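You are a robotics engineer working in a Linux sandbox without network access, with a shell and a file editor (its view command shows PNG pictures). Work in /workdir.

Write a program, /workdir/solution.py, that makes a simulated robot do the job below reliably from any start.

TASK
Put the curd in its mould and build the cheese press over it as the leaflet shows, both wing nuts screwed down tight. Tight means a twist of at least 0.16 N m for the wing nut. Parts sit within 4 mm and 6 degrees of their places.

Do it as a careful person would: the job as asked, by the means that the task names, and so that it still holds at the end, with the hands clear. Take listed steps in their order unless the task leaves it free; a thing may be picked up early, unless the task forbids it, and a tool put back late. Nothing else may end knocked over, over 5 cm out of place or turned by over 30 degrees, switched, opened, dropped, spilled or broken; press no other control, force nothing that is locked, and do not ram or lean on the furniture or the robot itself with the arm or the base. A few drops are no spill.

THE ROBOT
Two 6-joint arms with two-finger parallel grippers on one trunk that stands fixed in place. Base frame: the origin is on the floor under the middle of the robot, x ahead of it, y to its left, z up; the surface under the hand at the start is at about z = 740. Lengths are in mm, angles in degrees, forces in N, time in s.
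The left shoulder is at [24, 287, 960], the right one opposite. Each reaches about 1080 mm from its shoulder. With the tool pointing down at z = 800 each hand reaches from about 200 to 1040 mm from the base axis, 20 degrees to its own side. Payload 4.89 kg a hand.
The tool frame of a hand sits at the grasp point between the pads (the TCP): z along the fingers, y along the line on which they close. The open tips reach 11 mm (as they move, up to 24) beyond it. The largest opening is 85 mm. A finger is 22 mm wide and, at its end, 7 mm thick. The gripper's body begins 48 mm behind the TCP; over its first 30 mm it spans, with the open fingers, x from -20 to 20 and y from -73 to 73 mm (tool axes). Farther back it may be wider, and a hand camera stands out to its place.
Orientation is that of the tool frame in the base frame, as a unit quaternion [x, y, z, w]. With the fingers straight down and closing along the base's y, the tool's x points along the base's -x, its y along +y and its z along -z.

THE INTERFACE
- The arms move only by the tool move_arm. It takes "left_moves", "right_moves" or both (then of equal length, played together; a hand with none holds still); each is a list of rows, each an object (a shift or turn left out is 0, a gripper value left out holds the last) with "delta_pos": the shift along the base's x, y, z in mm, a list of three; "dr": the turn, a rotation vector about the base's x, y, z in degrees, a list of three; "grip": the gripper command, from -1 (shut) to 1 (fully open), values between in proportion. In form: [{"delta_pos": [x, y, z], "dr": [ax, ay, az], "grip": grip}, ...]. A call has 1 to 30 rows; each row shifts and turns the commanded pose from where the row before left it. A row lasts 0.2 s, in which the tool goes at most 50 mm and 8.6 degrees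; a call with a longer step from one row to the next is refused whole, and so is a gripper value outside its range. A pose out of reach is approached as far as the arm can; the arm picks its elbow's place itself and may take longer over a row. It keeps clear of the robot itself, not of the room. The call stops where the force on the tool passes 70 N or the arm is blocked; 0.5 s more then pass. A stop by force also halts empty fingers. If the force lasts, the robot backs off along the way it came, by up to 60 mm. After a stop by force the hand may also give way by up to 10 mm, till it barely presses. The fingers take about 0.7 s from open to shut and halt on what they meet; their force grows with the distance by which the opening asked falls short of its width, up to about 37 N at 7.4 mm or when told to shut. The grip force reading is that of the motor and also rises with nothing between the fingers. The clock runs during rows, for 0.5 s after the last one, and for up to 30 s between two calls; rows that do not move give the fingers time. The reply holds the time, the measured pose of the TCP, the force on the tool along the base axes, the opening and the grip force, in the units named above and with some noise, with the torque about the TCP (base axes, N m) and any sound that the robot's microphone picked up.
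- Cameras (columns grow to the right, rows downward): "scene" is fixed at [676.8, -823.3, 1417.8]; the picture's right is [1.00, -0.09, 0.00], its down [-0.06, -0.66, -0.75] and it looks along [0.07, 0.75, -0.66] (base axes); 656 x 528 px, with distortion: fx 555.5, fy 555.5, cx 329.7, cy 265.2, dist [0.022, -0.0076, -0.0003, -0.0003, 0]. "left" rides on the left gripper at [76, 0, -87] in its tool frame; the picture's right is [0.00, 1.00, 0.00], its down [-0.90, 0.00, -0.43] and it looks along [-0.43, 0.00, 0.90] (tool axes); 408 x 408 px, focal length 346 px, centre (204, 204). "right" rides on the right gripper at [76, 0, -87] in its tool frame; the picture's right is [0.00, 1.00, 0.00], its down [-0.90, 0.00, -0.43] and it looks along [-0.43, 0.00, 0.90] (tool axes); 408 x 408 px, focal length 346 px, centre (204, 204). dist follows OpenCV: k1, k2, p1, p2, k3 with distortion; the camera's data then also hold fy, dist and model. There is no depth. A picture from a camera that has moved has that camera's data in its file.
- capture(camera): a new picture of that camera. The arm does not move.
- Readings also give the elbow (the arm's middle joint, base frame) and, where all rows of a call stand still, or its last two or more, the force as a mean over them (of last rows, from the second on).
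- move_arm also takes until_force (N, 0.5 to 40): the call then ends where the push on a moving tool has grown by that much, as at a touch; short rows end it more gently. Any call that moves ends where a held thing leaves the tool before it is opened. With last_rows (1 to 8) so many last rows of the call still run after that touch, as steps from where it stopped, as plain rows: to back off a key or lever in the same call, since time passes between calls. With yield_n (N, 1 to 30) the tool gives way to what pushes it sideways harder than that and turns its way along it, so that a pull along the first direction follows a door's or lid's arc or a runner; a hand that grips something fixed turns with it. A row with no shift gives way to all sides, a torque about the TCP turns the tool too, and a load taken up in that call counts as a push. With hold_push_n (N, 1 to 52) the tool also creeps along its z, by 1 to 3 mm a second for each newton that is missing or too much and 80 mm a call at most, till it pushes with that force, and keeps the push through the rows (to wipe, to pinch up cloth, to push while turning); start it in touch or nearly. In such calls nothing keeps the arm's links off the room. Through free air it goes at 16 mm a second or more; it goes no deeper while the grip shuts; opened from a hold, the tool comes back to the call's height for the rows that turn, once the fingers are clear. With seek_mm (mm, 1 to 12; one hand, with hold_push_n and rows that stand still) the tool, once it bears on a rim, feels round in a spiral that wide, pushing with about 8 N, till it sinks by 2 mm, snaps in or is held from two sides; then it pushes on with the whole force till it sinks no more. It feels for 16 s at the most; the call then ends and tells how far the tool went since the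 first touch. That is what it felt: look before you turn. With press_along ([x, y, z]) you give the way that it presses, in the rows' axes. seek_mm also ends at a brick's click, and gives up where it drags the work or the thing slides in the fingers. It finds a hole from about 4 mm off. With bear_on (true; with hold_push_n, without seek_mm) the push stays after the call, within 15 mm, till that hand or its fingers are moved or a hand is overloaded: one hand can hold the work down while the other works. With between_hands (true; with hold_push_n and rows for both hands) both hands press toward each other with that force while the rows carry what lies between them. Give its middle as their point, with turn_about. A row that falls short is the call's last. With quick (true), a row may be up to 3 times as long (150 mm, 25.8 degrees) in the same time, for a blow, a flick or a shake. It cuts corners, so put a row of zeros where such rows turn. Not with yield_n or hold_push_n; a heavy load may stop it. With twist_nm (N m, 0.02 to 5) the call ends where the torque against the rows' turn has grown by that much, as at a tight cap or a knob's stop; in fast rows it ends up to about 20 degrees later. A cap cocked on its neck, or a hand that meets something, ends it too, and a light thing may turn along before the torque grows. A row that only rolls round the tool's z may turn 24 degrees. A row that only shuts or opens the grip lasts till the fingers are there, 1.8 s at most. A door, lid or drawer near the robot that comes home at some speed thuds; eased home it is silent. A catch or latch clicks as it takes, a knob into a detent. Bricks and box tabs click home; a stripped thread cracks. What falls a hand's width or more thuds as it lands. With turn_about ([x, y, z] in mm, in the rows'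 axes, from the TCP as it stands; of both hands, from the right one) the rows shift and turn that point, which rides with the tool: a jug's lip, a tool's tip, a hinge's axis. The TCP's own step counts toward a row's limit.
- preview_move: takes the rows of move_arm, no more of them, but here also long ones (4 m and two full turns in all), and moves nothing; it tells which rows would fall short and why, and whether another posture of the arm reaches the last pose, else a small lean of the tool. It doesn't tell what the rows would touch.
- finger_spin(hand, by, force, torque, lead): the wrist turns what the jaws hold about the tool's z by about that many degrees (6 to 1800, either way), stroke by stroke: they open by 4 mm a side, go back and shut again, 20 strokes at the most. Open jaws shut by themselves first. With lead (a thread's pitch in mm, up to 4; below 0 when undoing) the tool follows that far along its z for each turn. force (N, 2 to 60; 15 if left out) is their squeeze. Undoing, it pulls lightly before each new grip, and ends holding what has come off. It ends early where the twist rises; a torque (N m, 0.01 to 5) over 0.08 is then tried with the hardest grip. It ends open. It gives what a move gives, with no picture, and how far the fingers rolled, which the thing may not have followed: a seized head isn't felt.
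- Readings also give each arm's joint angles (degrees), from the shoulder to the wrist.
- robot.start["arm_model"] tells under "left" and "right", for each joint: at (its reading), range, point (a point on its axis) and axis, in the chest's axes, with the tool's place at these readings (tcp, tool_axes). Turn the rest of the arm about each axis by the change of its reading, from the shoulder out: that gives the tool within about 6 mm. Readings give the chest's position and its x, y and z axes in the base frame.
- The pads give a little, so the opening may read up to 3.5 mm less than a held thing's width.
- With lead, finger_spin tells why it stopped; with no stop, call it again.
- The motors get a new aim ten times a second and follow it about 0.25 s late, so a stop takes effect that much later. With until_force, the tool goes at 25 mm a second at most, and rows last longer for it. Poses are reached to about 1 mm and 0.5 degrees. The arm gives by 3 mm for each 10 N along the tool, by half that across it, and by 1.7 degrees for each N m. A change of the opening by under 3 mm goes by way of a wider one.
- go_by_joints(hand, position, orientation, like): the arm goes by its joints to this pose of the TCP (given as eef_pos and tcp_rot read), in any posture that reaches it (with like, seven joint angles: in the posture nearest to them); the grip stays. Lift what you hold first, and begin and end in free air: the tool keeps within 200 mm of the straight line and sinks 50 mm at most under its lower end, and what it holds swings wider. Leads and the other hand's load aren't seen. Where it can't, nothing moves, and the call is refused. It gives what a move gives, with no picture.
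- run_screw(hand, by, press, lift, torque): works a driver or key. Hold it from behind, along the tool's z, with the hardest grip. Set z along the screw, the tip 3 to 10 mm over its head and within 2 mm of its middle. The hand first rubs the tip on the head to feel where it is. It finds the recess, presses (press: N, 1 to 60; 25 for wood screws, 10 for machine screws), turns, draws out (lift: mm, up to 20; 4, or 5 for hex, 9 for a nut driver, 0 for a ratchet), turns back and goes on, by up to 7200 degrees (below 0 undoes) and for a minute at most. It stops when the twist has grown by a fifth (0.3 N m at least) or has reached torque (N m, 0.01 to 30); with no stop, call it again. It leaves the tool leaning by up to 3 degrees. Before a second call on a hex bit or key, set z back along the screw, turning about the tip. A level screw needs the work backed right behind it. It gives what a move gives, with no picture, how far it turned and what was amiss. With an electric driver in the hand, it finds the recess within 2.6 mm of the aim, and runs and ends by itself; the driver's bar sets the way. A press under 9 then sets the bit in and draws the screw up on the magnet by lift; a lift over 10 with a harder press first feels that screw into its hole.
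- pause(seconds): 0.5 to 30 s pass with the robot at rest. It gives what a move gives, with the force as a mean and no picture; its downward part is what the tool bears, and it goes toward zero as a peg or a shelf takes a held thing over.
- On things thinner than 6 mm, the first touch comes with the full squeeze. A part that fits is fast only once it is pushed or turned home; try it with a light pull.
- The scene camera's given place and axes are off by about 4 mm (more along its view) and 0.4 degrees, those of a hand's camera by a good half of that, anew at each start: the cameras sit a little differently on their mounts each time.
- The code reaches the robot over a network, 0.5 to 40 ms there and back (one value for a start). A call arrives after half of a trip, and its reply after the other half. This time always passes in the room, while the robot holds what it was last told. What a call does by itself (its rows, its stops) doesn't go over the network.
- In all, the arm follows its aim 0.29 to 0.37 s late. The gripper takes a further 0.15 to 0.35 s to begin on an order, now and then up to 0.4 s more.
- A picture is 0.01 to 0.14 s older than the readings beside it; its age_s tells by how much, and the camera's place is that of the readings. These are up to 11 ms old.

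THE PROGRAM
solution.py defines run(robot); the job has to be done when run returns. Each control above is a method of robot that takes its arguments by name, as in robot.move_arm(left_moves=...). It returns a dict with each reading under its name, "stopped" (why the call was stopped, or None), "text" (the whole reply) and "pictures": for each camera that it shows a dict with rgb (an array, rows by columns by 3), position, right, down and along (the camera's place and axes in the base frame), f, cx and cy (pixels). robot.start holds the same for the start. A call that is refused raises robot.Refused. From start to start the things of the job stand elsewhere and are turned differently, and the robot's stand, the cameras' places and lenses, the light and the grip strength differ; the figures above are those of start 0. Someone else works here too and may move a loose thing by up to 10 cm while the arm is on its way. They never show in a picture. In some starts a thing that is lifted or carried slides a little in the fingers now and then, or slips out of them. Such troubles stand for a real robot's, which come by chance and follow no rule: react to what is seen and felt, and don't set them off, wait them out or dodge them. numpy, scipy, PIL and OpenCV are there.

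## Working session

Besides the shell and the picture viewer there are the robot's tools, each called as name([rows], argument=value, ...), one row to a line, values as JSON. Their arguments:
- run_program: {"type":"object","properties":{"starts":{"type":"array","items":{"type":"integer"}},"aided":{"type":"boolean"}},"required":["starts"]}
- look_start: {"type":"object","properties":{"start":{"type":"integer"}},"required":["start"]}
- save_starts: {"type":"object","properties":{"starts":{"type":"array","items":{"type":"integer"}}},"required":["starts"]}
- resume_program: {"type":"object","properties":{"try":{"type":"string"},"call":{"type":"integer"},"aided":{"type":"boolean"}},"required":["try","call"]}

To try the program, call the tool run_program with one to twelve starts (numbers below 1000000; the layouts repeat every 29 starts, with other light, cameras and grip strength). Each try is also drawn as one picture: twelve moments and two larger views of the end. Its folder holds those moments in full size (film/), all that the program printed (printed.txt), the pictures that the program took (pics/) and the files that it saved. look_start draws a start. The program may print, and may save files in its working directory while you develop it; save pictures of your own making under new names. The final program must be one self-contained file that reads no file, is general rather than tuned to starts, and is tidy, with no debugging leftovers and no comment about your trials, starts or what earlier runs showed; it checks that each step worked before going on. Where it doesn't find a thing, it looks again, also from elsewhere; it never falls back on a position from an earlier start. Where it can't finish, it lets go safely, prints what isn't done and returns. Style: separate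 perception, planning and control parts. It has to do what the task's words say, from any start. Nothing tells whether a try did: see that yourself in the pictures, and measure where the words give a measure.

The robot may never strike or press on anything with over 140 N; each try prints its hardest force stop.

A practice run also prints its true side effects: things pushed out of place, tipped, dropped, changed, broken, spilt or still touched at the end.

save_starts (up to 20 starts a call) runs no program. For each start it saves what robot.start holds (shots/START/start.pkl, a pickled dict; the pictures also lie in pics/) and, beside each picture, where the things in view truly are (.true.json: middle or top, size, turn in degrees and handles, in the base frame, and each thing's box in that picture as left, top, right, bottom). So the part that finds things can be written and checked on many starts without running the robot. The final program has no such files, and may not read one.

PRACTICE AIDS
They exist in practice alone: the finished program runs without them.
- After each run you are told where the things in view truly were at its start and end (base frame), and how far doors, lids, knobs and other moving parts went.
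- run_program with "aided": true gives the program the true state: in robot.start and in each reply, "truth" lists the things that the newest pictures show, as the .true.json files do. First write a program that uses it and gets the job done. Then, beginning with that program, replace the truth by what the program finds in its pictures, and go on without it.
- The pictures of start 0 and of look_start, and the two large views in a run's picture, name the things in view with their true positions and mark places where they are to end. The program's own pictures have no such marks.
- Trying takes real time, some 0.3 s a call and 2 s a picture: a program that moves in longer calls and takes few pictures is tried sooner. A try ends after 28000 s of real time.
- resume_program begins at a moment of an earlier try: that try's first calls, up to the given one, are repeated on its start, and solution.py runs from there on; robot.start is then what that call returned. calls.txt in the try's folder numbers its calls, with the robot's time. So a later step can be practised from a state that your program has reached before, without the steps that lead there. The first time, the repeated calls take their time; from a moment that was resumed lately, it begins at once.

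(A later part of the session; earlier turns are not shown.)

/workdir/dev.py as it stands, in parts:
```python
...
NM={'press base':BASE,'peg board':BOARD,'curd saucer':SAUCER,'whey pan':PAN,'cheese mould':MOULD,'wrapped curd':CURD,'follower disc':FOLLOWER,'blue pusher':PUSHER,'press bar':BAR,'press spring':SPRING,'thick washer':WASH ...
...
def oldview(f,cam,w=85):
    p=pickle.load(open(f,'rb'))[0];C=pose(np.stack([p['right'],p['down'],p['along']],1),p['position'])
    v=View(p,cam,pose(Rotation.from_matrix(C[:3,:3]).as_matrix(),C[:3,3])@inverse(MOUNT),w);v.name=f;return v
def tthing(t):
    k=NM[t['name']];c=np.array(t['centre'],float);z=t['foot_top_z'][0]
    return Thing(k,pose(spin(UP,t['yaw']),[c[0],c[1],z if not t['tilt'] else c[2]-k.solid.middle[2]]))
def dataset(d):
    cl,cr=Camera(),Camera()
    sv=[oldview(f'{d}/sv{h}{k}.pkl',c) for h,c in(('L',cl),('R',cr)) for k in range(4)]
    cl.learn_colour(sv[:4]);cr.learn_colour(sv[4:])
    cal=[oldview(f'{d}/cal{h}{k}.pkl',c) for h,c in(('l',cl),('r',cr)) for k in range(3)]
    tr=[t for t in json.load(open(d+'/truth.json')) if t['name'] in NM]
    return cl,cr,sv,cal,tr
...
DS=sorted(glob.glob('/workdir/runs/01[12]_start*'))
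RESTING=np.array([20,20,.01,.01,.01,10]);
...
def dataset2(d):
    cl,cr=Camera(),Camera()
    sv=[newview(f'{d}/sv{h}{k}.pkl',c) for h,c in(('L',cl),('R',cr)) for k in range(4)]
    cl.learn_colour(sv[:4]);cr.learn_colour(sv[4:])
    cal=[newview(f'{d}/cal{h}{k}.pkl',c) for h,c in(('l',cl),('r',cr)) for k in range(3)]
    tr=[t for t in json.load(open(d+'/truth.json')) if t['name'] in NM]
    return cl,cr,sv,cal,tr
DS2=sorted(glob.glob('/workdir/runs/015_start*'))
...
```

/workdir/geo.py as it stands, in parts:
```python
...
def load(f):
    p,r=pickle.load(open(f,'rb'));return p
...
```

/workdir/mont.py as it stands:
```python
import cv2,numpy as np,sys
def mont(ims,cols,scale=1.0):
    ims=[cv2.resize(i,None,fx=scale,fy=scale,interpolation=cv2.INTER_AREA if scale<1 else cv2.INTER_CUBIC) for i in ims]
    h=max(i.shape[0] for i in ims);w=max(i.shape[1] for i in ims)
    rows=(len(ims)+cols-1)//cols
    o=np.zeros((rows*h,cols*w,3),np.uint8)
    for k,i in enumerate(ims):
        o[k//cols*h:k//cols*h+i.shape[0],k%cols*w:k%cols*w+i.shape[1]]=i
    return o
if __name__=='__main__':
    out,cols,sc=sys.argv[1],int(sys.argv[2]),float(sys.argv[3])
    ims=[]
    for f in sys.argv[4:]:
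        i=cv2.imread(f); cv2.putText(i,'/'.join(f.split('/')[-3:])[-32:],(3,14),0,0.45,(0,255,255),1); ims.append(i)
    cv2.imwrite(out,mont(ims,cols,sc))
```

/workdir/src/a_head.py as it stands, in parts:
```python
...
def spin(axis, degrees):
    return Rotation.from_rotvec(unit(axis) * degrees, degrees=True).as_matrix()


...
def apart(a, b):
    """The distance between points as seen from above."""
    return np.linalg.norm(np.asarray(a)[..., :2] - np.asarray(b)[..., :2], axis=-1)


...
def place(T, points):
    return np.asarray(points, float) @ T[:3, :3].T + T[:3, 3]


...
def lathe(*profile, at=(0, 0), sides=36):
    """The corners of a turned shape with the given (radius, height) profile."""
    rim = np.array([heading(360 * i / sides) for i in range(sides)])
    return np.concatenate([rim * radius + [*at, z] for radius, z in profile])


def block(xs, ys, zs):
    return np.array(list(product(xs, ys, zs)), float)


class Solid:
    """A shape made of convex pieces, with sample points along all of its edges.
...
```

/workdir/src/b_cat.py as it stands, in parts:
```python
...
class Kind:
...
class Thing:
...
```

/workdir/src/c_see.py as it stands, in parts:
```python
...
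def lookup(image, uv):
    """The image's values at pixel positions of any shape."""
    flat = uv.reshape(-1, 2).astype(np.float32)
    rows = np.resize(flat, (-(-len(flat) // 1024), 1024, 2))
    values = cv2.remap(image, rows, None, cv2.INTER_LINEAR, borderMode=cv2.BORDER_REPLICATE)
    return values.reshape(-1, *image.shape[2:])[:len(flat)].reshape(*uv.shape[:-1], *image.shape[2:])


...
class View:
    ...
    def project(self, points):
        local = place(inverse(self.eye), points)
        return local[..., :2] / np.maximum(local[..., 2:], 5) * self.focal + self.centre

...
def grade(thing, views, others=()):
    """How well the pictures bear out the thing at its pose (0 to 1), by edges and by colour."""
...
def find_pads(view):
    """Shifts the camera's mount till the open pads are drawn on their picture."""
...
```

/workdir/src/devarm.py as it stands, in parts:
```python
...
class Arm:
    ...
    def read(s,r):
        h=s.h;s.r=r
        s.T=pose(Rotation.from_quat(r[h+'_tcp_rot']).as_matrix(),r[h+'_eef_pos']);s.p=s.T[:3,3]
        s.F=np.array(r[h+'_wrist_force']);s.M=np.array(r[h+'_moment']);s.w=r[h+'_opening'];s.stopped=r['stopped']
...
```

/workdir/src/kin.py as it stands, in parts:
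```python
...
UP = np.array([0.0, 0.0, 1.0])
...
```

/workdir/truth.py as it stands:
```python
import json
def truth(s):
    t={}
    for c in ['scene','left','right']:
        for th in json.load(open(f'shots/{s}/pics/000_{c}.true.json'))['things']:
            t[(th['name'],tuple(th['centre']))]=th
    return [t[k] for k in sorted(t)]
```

View /workdir/tmp/m.png

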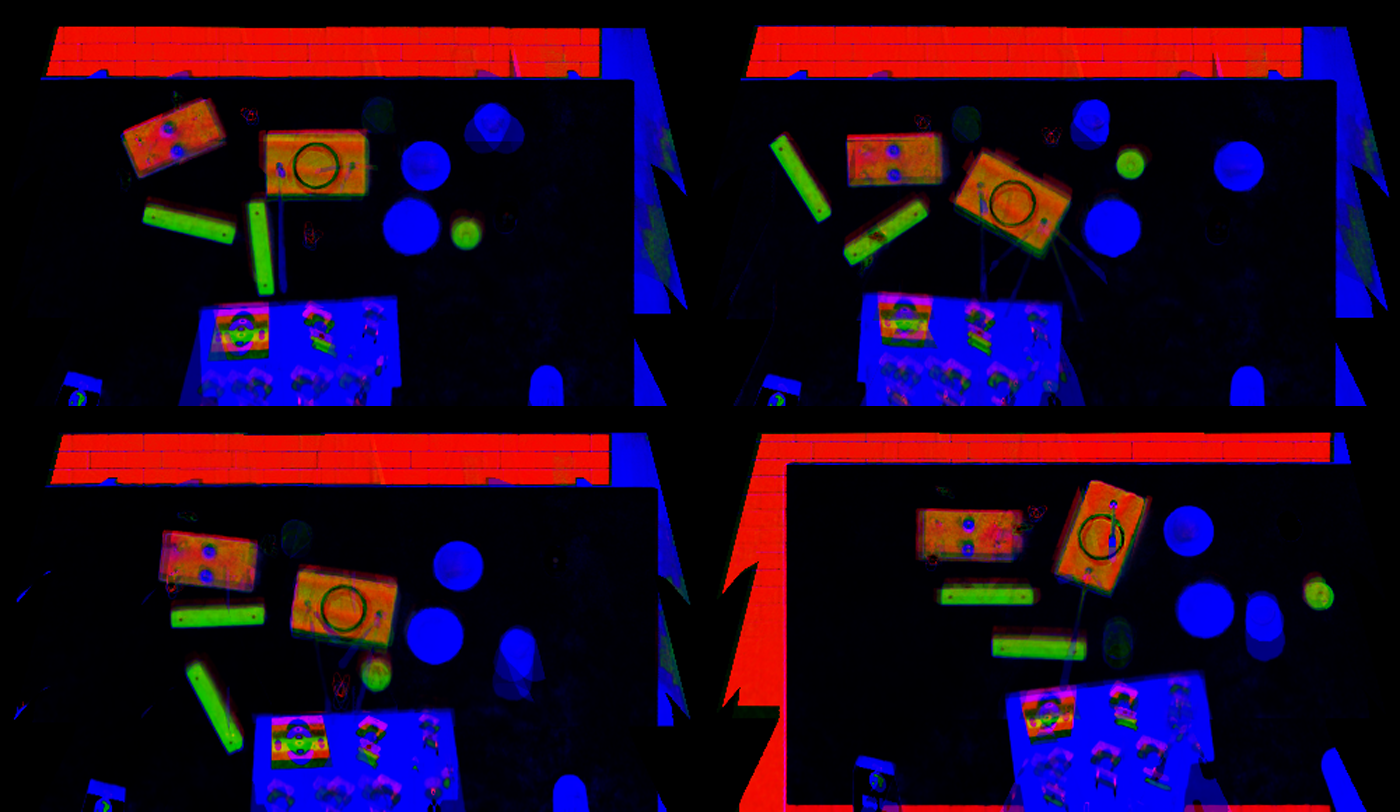

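```bash
cd /workdir && cat > tmp/lay.py <<'E'
exec(open('dev.py').read())
from truth import truth
for s in range(29):
    T=truth(s);o=[]
    parts=[t for t in T if t['name'] in NM and t['name'] not in('peg board','curd saucer')]
    for f in T:
        if f['name'] in NM: continue
        R=spin(UP,f['yaw']);best=(999,)
        for t in parts:
            q=np.abs(R.T@(np.array(t['centre'])-f['centre']))[:2]-np.array(f['size'][:2])/2
            best=min(best,(round(np.linalg.norm(np.maximum(q,0))),t['name'][-6:]))
        o.append(f"{f['name'][:4]} {f['centre'][0]:.0f},{f['centre'][1]:.0f} y{f['yaw']:.0f} {best[0]}{best[1]}")
    c=[t for t in T if t['name']=='wrapped curd'];sa=[t for t in T if t['name']=='curd saucer']
    print(s,' | '.join(o),'curd',c and c[0]['foot_top_z'],c and sa and round(apart(c[0]['centre'],sa[0]['centre'])))
E
python3 tmp/lay.py
```

```text
0  curd [740.0, 794.0] 258
1  curd [740.0, 794.0] []
2  curd [740.0, 794.0] 304
3  curd [740.0, 794.0] []
4  curd [740.0, 794.0] 192
5  curd [740.0, 794.0] 89
6  curd [740.0, 794.0] []
7  curd [740.0, 794.0] 126
8  curd [740.0, 794.0] 258
9  curd [740.0, 794.0] []
10  curd [740.0, 794.0] 152
11  curd [740.0, 794.0] 122
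12  curd [740.0, 794.0] []
13  curd [740.0, 794.0] []
14  curd [740.0, 794.0] []
15  curd [740.0, 794.0] 206
16  curd [740.0, 794.0] 173
17  curd [740.0, 794.0] 252
18  curd [740.0, 794.0] 369
19  curd [740.0, 794.0] 119
20  curd [740.0, 794.0] 265
21  curd [740.0, 794.0] 195
22  curd [740.0, 794.0] 205
23  curd [740.0, 794.0] 95
24  curd [740.0, 794.0] 151
25  curd [740.0, 794.0] 113
26  curd [740.0, 794.0] 108
27  curd [740.0, 794.0] 241
28  curd [740.0, 794.0] 205
```

```bash
cd /workdir && cat > tmp/lay.py <<'E'
exec(open('dev.py').read())
for d in DS:
    T=json.load(open(d+'/truth.json'));o=[]
    parts=[t for t in T if t['name'] in NM and t['name'] not in('peg board','curd saucer')]
    for f in T:
        if f['name'] in NM: continue
        R=spin(UP,f['yaw']);best=(999,)
        for t in parts:
            q=np.abs(R.T@(np.array(t['centre'])-f['centre']))[:2]-np.array(f['size'][:2])/2
            best=min(best,(round(np.linalg.norm(np.maximum(q,0))),t['name'][-6:]))
        o.append(f"{f['name'][:4]} {f['centre'][0]:.0f},{f['centre'][1]:.0f} y{f['yaw']:.0f} {best[0]}{best[1]}")
    print(d[-2:],' | '.join(o))
E
python3 tmp/lay.py; grep -h -o "stopped in row.*" runs/014_*/log.txt | sed 's/row [0-9]*/row/' | cut -c1-200 | sort | uniq -c; ls runs/014_start1 | tr '\n' ' '; cat src/t4.py | head -50
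```

```text
11 leaf 1035,-138 y-86 152ss bar
16 leaf 1162,37 y-82 136ng nut
17 leaf 1142,153 y-90 144ng nut | dair 1225,-350 y-104 322ng nut
19 leaf 1066,117 y-89 179spring
21 leaf 1086,155 y-83 103ss bar
t3 leaf 1108,95 y-88 62ng nut | dair 1225,-450 y-104 306spring
30 leaf 1143,-8 y-84 91ss bar | dair 1225,-400 y-104 277ss bar
33 leaf 1079,108 y-92 92d curd | dair 1175,-450 y-104 282ng nut
35 leaf 1127,-167 y-94 71ng nut
37 leaf 1066,106 y-92 76ng nut | dair 1125,-400 y-104 230ss bar
38 leaf 1101,39 y-78 108d curd
39 leaf 1148,-17 y-99 77pusher | dair 1225,-450 y-104 297spring
42 leaf 1218,70 y-105 107spring
43 leaf 1206,242 y-86 164ng nut
47 leaf 1145,39 y-88 52spring
49 leaf 1063,23 y-105 93ss bar
56 
58 leaf 1141,-78 y-87 134ss bar
bar4a.pkl bar4a.png bar4b.pkl bar4b.png bar4c.pkl bar4c.png bar4d.pkl bar4d.png bar4e.pkl bar4e.png bar4f.pkl bar4f.png bar4p.pkl bar4p.png calls.txt disc3a.pkl disc3a.png disc3b.pkl disc3b.png disc3c.pkl disc3c.png disc3d.pkl disc3d.png disc3e.pkl disc3e.png disc3f.pkl disc3f.png disc3p.pkl disc3p.png film film.png log.txt nut6a.pkl nut6a.png nut6b.pkl nut6b.png nut6c.pkl nut6c.png nut6d.pkl nut6d.png nut6e.pkl nut6e.png nut6f.pkl nut6f.png nut6p.pkl nut6p.png ould1a.pkl ould1a.png ould1b.pkl ould1b.png ould1c.pkl ould1c.png ould1d.pkl ould1d.png ould1e.pkl ould1e.png ould1f.pkl ould1f.png ould1p.pkl ould1p.png pics printed.txt sher2a.pkl sher2a.png sher2b.pkl sher2b.png sher2c.pkl sher2c.png sher2d.pkl sher2d.png sher2e.pkl sher2e.png sher2f.pkl sher2f.png sher2p.pkl sher2p.png sher5a.pkl sher5a.png sher5b.pkl sher5b.png sher5c.pkl sher5c.png sher5d.pkl sher5d.png sher5e.pkl sher5e.png sher5f.pkl sher5f.png sher5p.pkl sher5p.png solution.py def run(robot):
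    L,R=Arm(robot,'left'),Arm(robot,'right');tr={}
    def at(p,z): return np.array([p[0],p[1],z])
    for t in robot.start['truth']: tr[(t['name'],tuple(t['centre']))]=t
    B=[t for t in tr.values() if t['name']=='press base'][0];Bc=np.array(B['centre'])
    def tru(a,name,near,tag):
        r=a.cap(tag);c=[t for t in r['truth'] if t['name']==name]
        if not c: r=a.cap(tag+'s','scene');c=[t for t in r['truth'] if t['name']==name]
        if not c: log('   none');return None
        t=min(c,key=lambda t:np.linalg.norm(np.array(t['centre'])-near))
        log(f"   {tag:10s} t={a.r['clock']} w={a.w} rel={((np.array(t['centre'])-a.p)@a.T[:3,:3]).round(1)} c={t['centre']} yaw={t['yaw']} tilt={t['tilt']} {a.r.get('sound','')}");return t
    R.go(pose(down(0),[550,-480,1080]));L.go(pose(down(0),[550,450,1080]))
    spec={'wrapped curd':(798,75),'cheese mould':(805.5,85),'blue pusher':(780,66),'follower disc':(779,34),'press bar':(766.4,50),'press spring':(777,36),'thick washer':(781,38),'wing nut':(765.5,34)}
    n=0
    for name,(z,wo) in spec.items():
        a=L if name in list(spec)[:4] else R
        for t in tr.values():
            if t['name']!=name or t['tilt'] or (t['foot_top_z'][0]>741 and name!='thick washer'):continue
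            c=np.array(t['centre']);yaw=0
            if name in('press bar','wing nut'): yaw=wrap(t['yaw']+(0 if name=='press bar' else 0),180)
            if np.linalg.norm(c[:2]-Bc[:2])<200 or not a.link.reaches(pose(down(yaw),at(c,1040))) or c[0]>900: continue
            if any(o is not t and o['name'] in spec and np.linalg.norm(np.array(o['centre'])-c)[()]<45 for o in tr.values()):continue
            n+=1;tag=name[-4:].strip()+str(n);log(name)
            T=pose(down(yaw),at(c,z))
            a.go(pose(T[:3,:3],at(c,1040)),w=wo,step=48);a.go(shifted(T,[0,0,70]),step=48);a.rows([{}]*8)
            t2=tru(a,name,c,tag+'p')
            if t2 is None or np.linalg.norm(np.array(t2['centre'])-c)>3: log('MOVED');a.go(pose(T[:3,:3],at(c,1040)));continue
            a.fine(shifted(T,[0,0,8]),step=10);a.go(T,step=8,until_force=6);a.grip(0);tru(a,name,c,tag+'a')
            a.by([0,0,30],step=10);tru(a,name,c,tag+'b');a.go(pose(T[:3,:3],at(c,1040)));tru(a,name,c,tag+'c')
            d=unit((a.link.shoulder-c)*[1,1,0])*150
            a.by(d);tru(a,name,c,tag+'d');a.by(-d);a.rows([{}]*10);tru(a,name,c,tag+'e')
            a.go(shifted(T,[0,0,25]));tru(a,name,c,tag+'f');a.go(shifted(T,[0,0,3]),step=5,until_force=5);a.grip(wo);a.go(pose(T[:3,:3],at(c,1040)))
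            break
        if name=='follower disc':L.go(pose(down(0),[550,450,1080]))
```

```bash
cd /workdir && grep -h -B2 -A3 "w=0\.\|w=-0" runs/014_*/log.txt | cut -c1-170 | head -30; grep -h -i "left the\|leaves\|slip\|lost\|no longer" runs/014_*/calls.txt runs/014_*/printed.txt | head; head -5 runs/014_start1/calls.txt | cut -c1-250; cut -c1-60 runs/014_*/calls.txt | awk '{print $NF}' | sort | uniq -c | sort -rn | head -5; python3 mont.py tmp/m.png 6 0.6 runs/014_start1/{ould1,sher2,disc3,bar4,sher5,nut6}p.png runs/014_start1/{ould1,sher2,disc3,bar4,sher5,nut6}a.png runs/014_start1/{ould1,sher2,disc3,bar4,sher5,nut6}c.png
```

```text
   sher2b     t=43.5 w=44.6 rel=[ 0.1  0.  33.6] c=[598.0, 369.0, 785.0] yaw=-15.0 tilt=1 
   sher2c     t=45.4 w=44.6 rel=[-0.1  0.2 33.1] c=[596.0, 370.0, 1005.0] yaw=-15.0 tilt=2 
   sher2d     t=47.2 w=0.1 rel=[-247.6 -157.6  994.3] c=[694.0, 212.0, 47.0] yaw=74.0 tilt=105 
   sher2e     t=51.5 w=0.1 rel=[-444.9 -305.5 1025.7] c=[1040.0, 49.0, 18.0] yaw=110.0 tilt=0 
   sher2f     t=53.4 w=0.1 rel=[-441.4 -318.7  787. ] c=[1040.0, 49.0, 18.0] yaw=110.0 tilt=0 
follower disc
   disc3p     t=64.1 w=33.8 rel=[-1.2 -1.5 90.8] c=[809.0, 408.0, 756.0] yaw=-13.0 tilt=0 
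   disc3a     t=69.3 w=13.8 rel=[-1.6 -0.  22. ] c=[809.0, 408.0, 757.0] yaw=-13.0 tilt=0 
--
blue pusher
   sher2p     t=41.7 w=66.2 rel=[ 0.6 -0.7 92.8] c=[720.0, 517.0, 758.0] yaw=15.0 tilt=0 
   sher2a     t=47.1 w=0.0 rel=[60.8 61.2 22.4] c=[659.0, 578.0, 758.0] yaw=13.0 tilt=0 
   sher2b     t=48.4 w=0.0 rel=[60.3 61.7 51.6] c=[659.0, 578.0, 758.0] yaw=13.0 tilt=0 
   sher2c     t=50.2 w=0.0 rel=[ 61.8  60.1 281. ] c=[659.0, 578.0, 758.0] yaw=13.0 tilt=0 
   sher2d     t=51.7 w=0.0 rel=[-84.8  82.1 281.1] c=[659.0, 578.0, 758.0] yaw=13.0 tilt=0 
   sher2e     t=55.8 w=0.0 rel=[ 61.9  61.3 282.1] c=[659.0, 578.0, 758.0] yaw=13.0 tilt=0 
   sher2f     t=57.6 w=0.0 rel=[61.5 61.8 47.1] c=[659.0, 578.0, 758.0] yaw=13.0 tilt=0 
follower disc
   disc3p     t=67.8 w=33.5 rel=[ 1.3 -2.5 93.4] c=[685.0, 403.0, 756.0] yaw=34.0 tilt=0 
   disc3a     t=75.6 w=13.4 rel=[-0.2 -0.3 22. ] c=[685.0, 404.0, 757.0] yaw=34.0 tilt=0 
--
press bar
   bar4p      t=101.3 w=49.7 rel=[-2.   0.6 89.2] c=[794.0, -176.0, 748.0] yaw=-91.0 tilt=0 
   bar4a      t=109.8 w=0.1 rel=[-29.3   1.3  31.6] c=[794.0, -148.0, 748.0] yaw=-91.0 tilt=0 
   bar4b      t=111.0 w=0.1 rel=[-29.4   1.1  35.7] c=[794.0, -148.0, 748.0] yaw=-91.0 tilt=0 
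   bar4c      t=113.1 w=0.1 rel=[-29.8  -1.3 291.6] c=[794.0, -148.0, 748.0] yaw=-91.0 tilt=0 
   bar4d      t=114.6 w=0.1 rel=[ -79.  -143.4  291.5] c=[794.0, -148.0, 748.0] yaw=-91.0 tilt=0 
   bar4e      t=118.7 w=0.1 rel=[-2.900e+01  2.000e-01  2.933e+02] c=[794.0, -148.0, 748.0] yaw=-91.0 tilt=0 
   bar4f      t=120.8 w=0.1 rel=[-26.7   0.3  43.8] c=[794.0, -148.0, 748.0] yaw=-91.0 tilt=0 
press spring
1 2.2 s move_arm
2 4.3 s move_arm
3 5.6 s move_arm
4 7.0 s move_arm
5 9.2 s move_arm
   1273 move_arm
    483 capture
```

View /workdir/tmp/m.png

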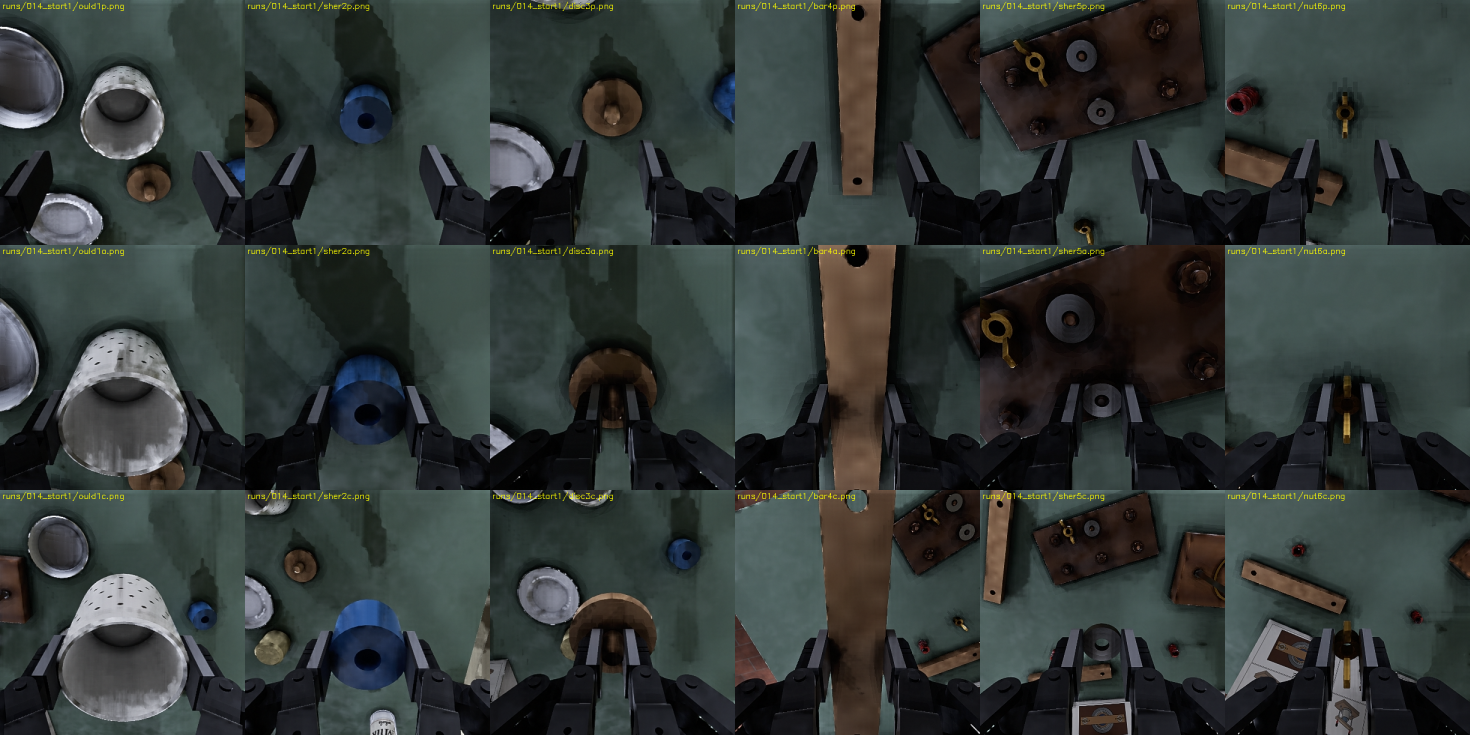

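```bash
cd /workdir && cat > tmp/peg.py <<'E'
exec(open('dev.py').read())
d=[x for x in DS if x.endswith('t19')][0]
cl,cr,sv,cal,tr=dataset(d);find_pads(sv[4])
vs=[oldview(f'{d}/cl{k}_{j}.pkl',cr) for k in range(3) for j in range(2)]
b=tthing([t for t in tr if t['name']=='peg board'][0]);fit([b],vs,RESTING);print(b.quality)
ims=[]
for v in (vs[1],vs[2],vs[5]):
  for z in (18,):
    g=block(np.arange(-100,100,.25),np.arange(-50,50,.25),(z,)).reshape(800,400,3)
    im=lookup(v.rgb,v.project(place(b.pose,g)))[:,:,::-1];im=(255*(im/255)**.55).astype(np.uint8).copy()
    for x in range(-80,81,20): cv2.line(im,(0,(x+100)*4),(12,(x+100)*4),(0,255,255));cv2.putText(im,str(x),(14,(x+100)*4+4),0,.4,(0,255,255))
    for y in range(-40,41,20): cv2.line(im,((y+50)*4,0),((y+50)*4,12),(0,255,255))
    ims.append(im)
cv2.imwrite('tmp/m.png',mont(ims,3,1))
# saucer
data=[]
for d in DS2:
    cl,cr,sv,cal,tr=dataset2(d);tr=[t for t in tr if not t['tilt']]
    find_pads(sv[0]);find_pads(sv[4]);th=[tthing(t) for t in tr]
    fit([t for t in th if t.kind is not SAUCER],sv+cal,RESTING,th,spans=(5,3,2),cameras=[cl,cr]);data.append((sv+cal,[t for t in th if t.kind is SAUCER][0].pose))
for r in (58,59,60):
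    print(r,[(z,round(np.mean([grade(Thing(Kind('s','grey',Solid([lathe((36,0),(r,z))],hollow=True)),T),v) for v,T in data]),2)) for z in(8,10,12,14,16)])
E
python3 tmp/peg.py
```

```text
0.6202026307598665
58 [(8, np.float64(0.55)), (10, np.float64(0.68)), (12, np.float64(0.75)), (14, np.float64(0.63)), (16, np.float64(0.48))]
59 [(8, np.float64(0.57)), (10, np.float64(0.76)), (12, np.float64(0.8)), (14, np.float64(0.69)), (16, np.float64(0.52))]
60 [(8, np.float64(0.53)), (10, np.float64(0.67)), (12, np.float64(0.7)), (14, np.float64(0.62)), (16, np.float64(0.54))]
```

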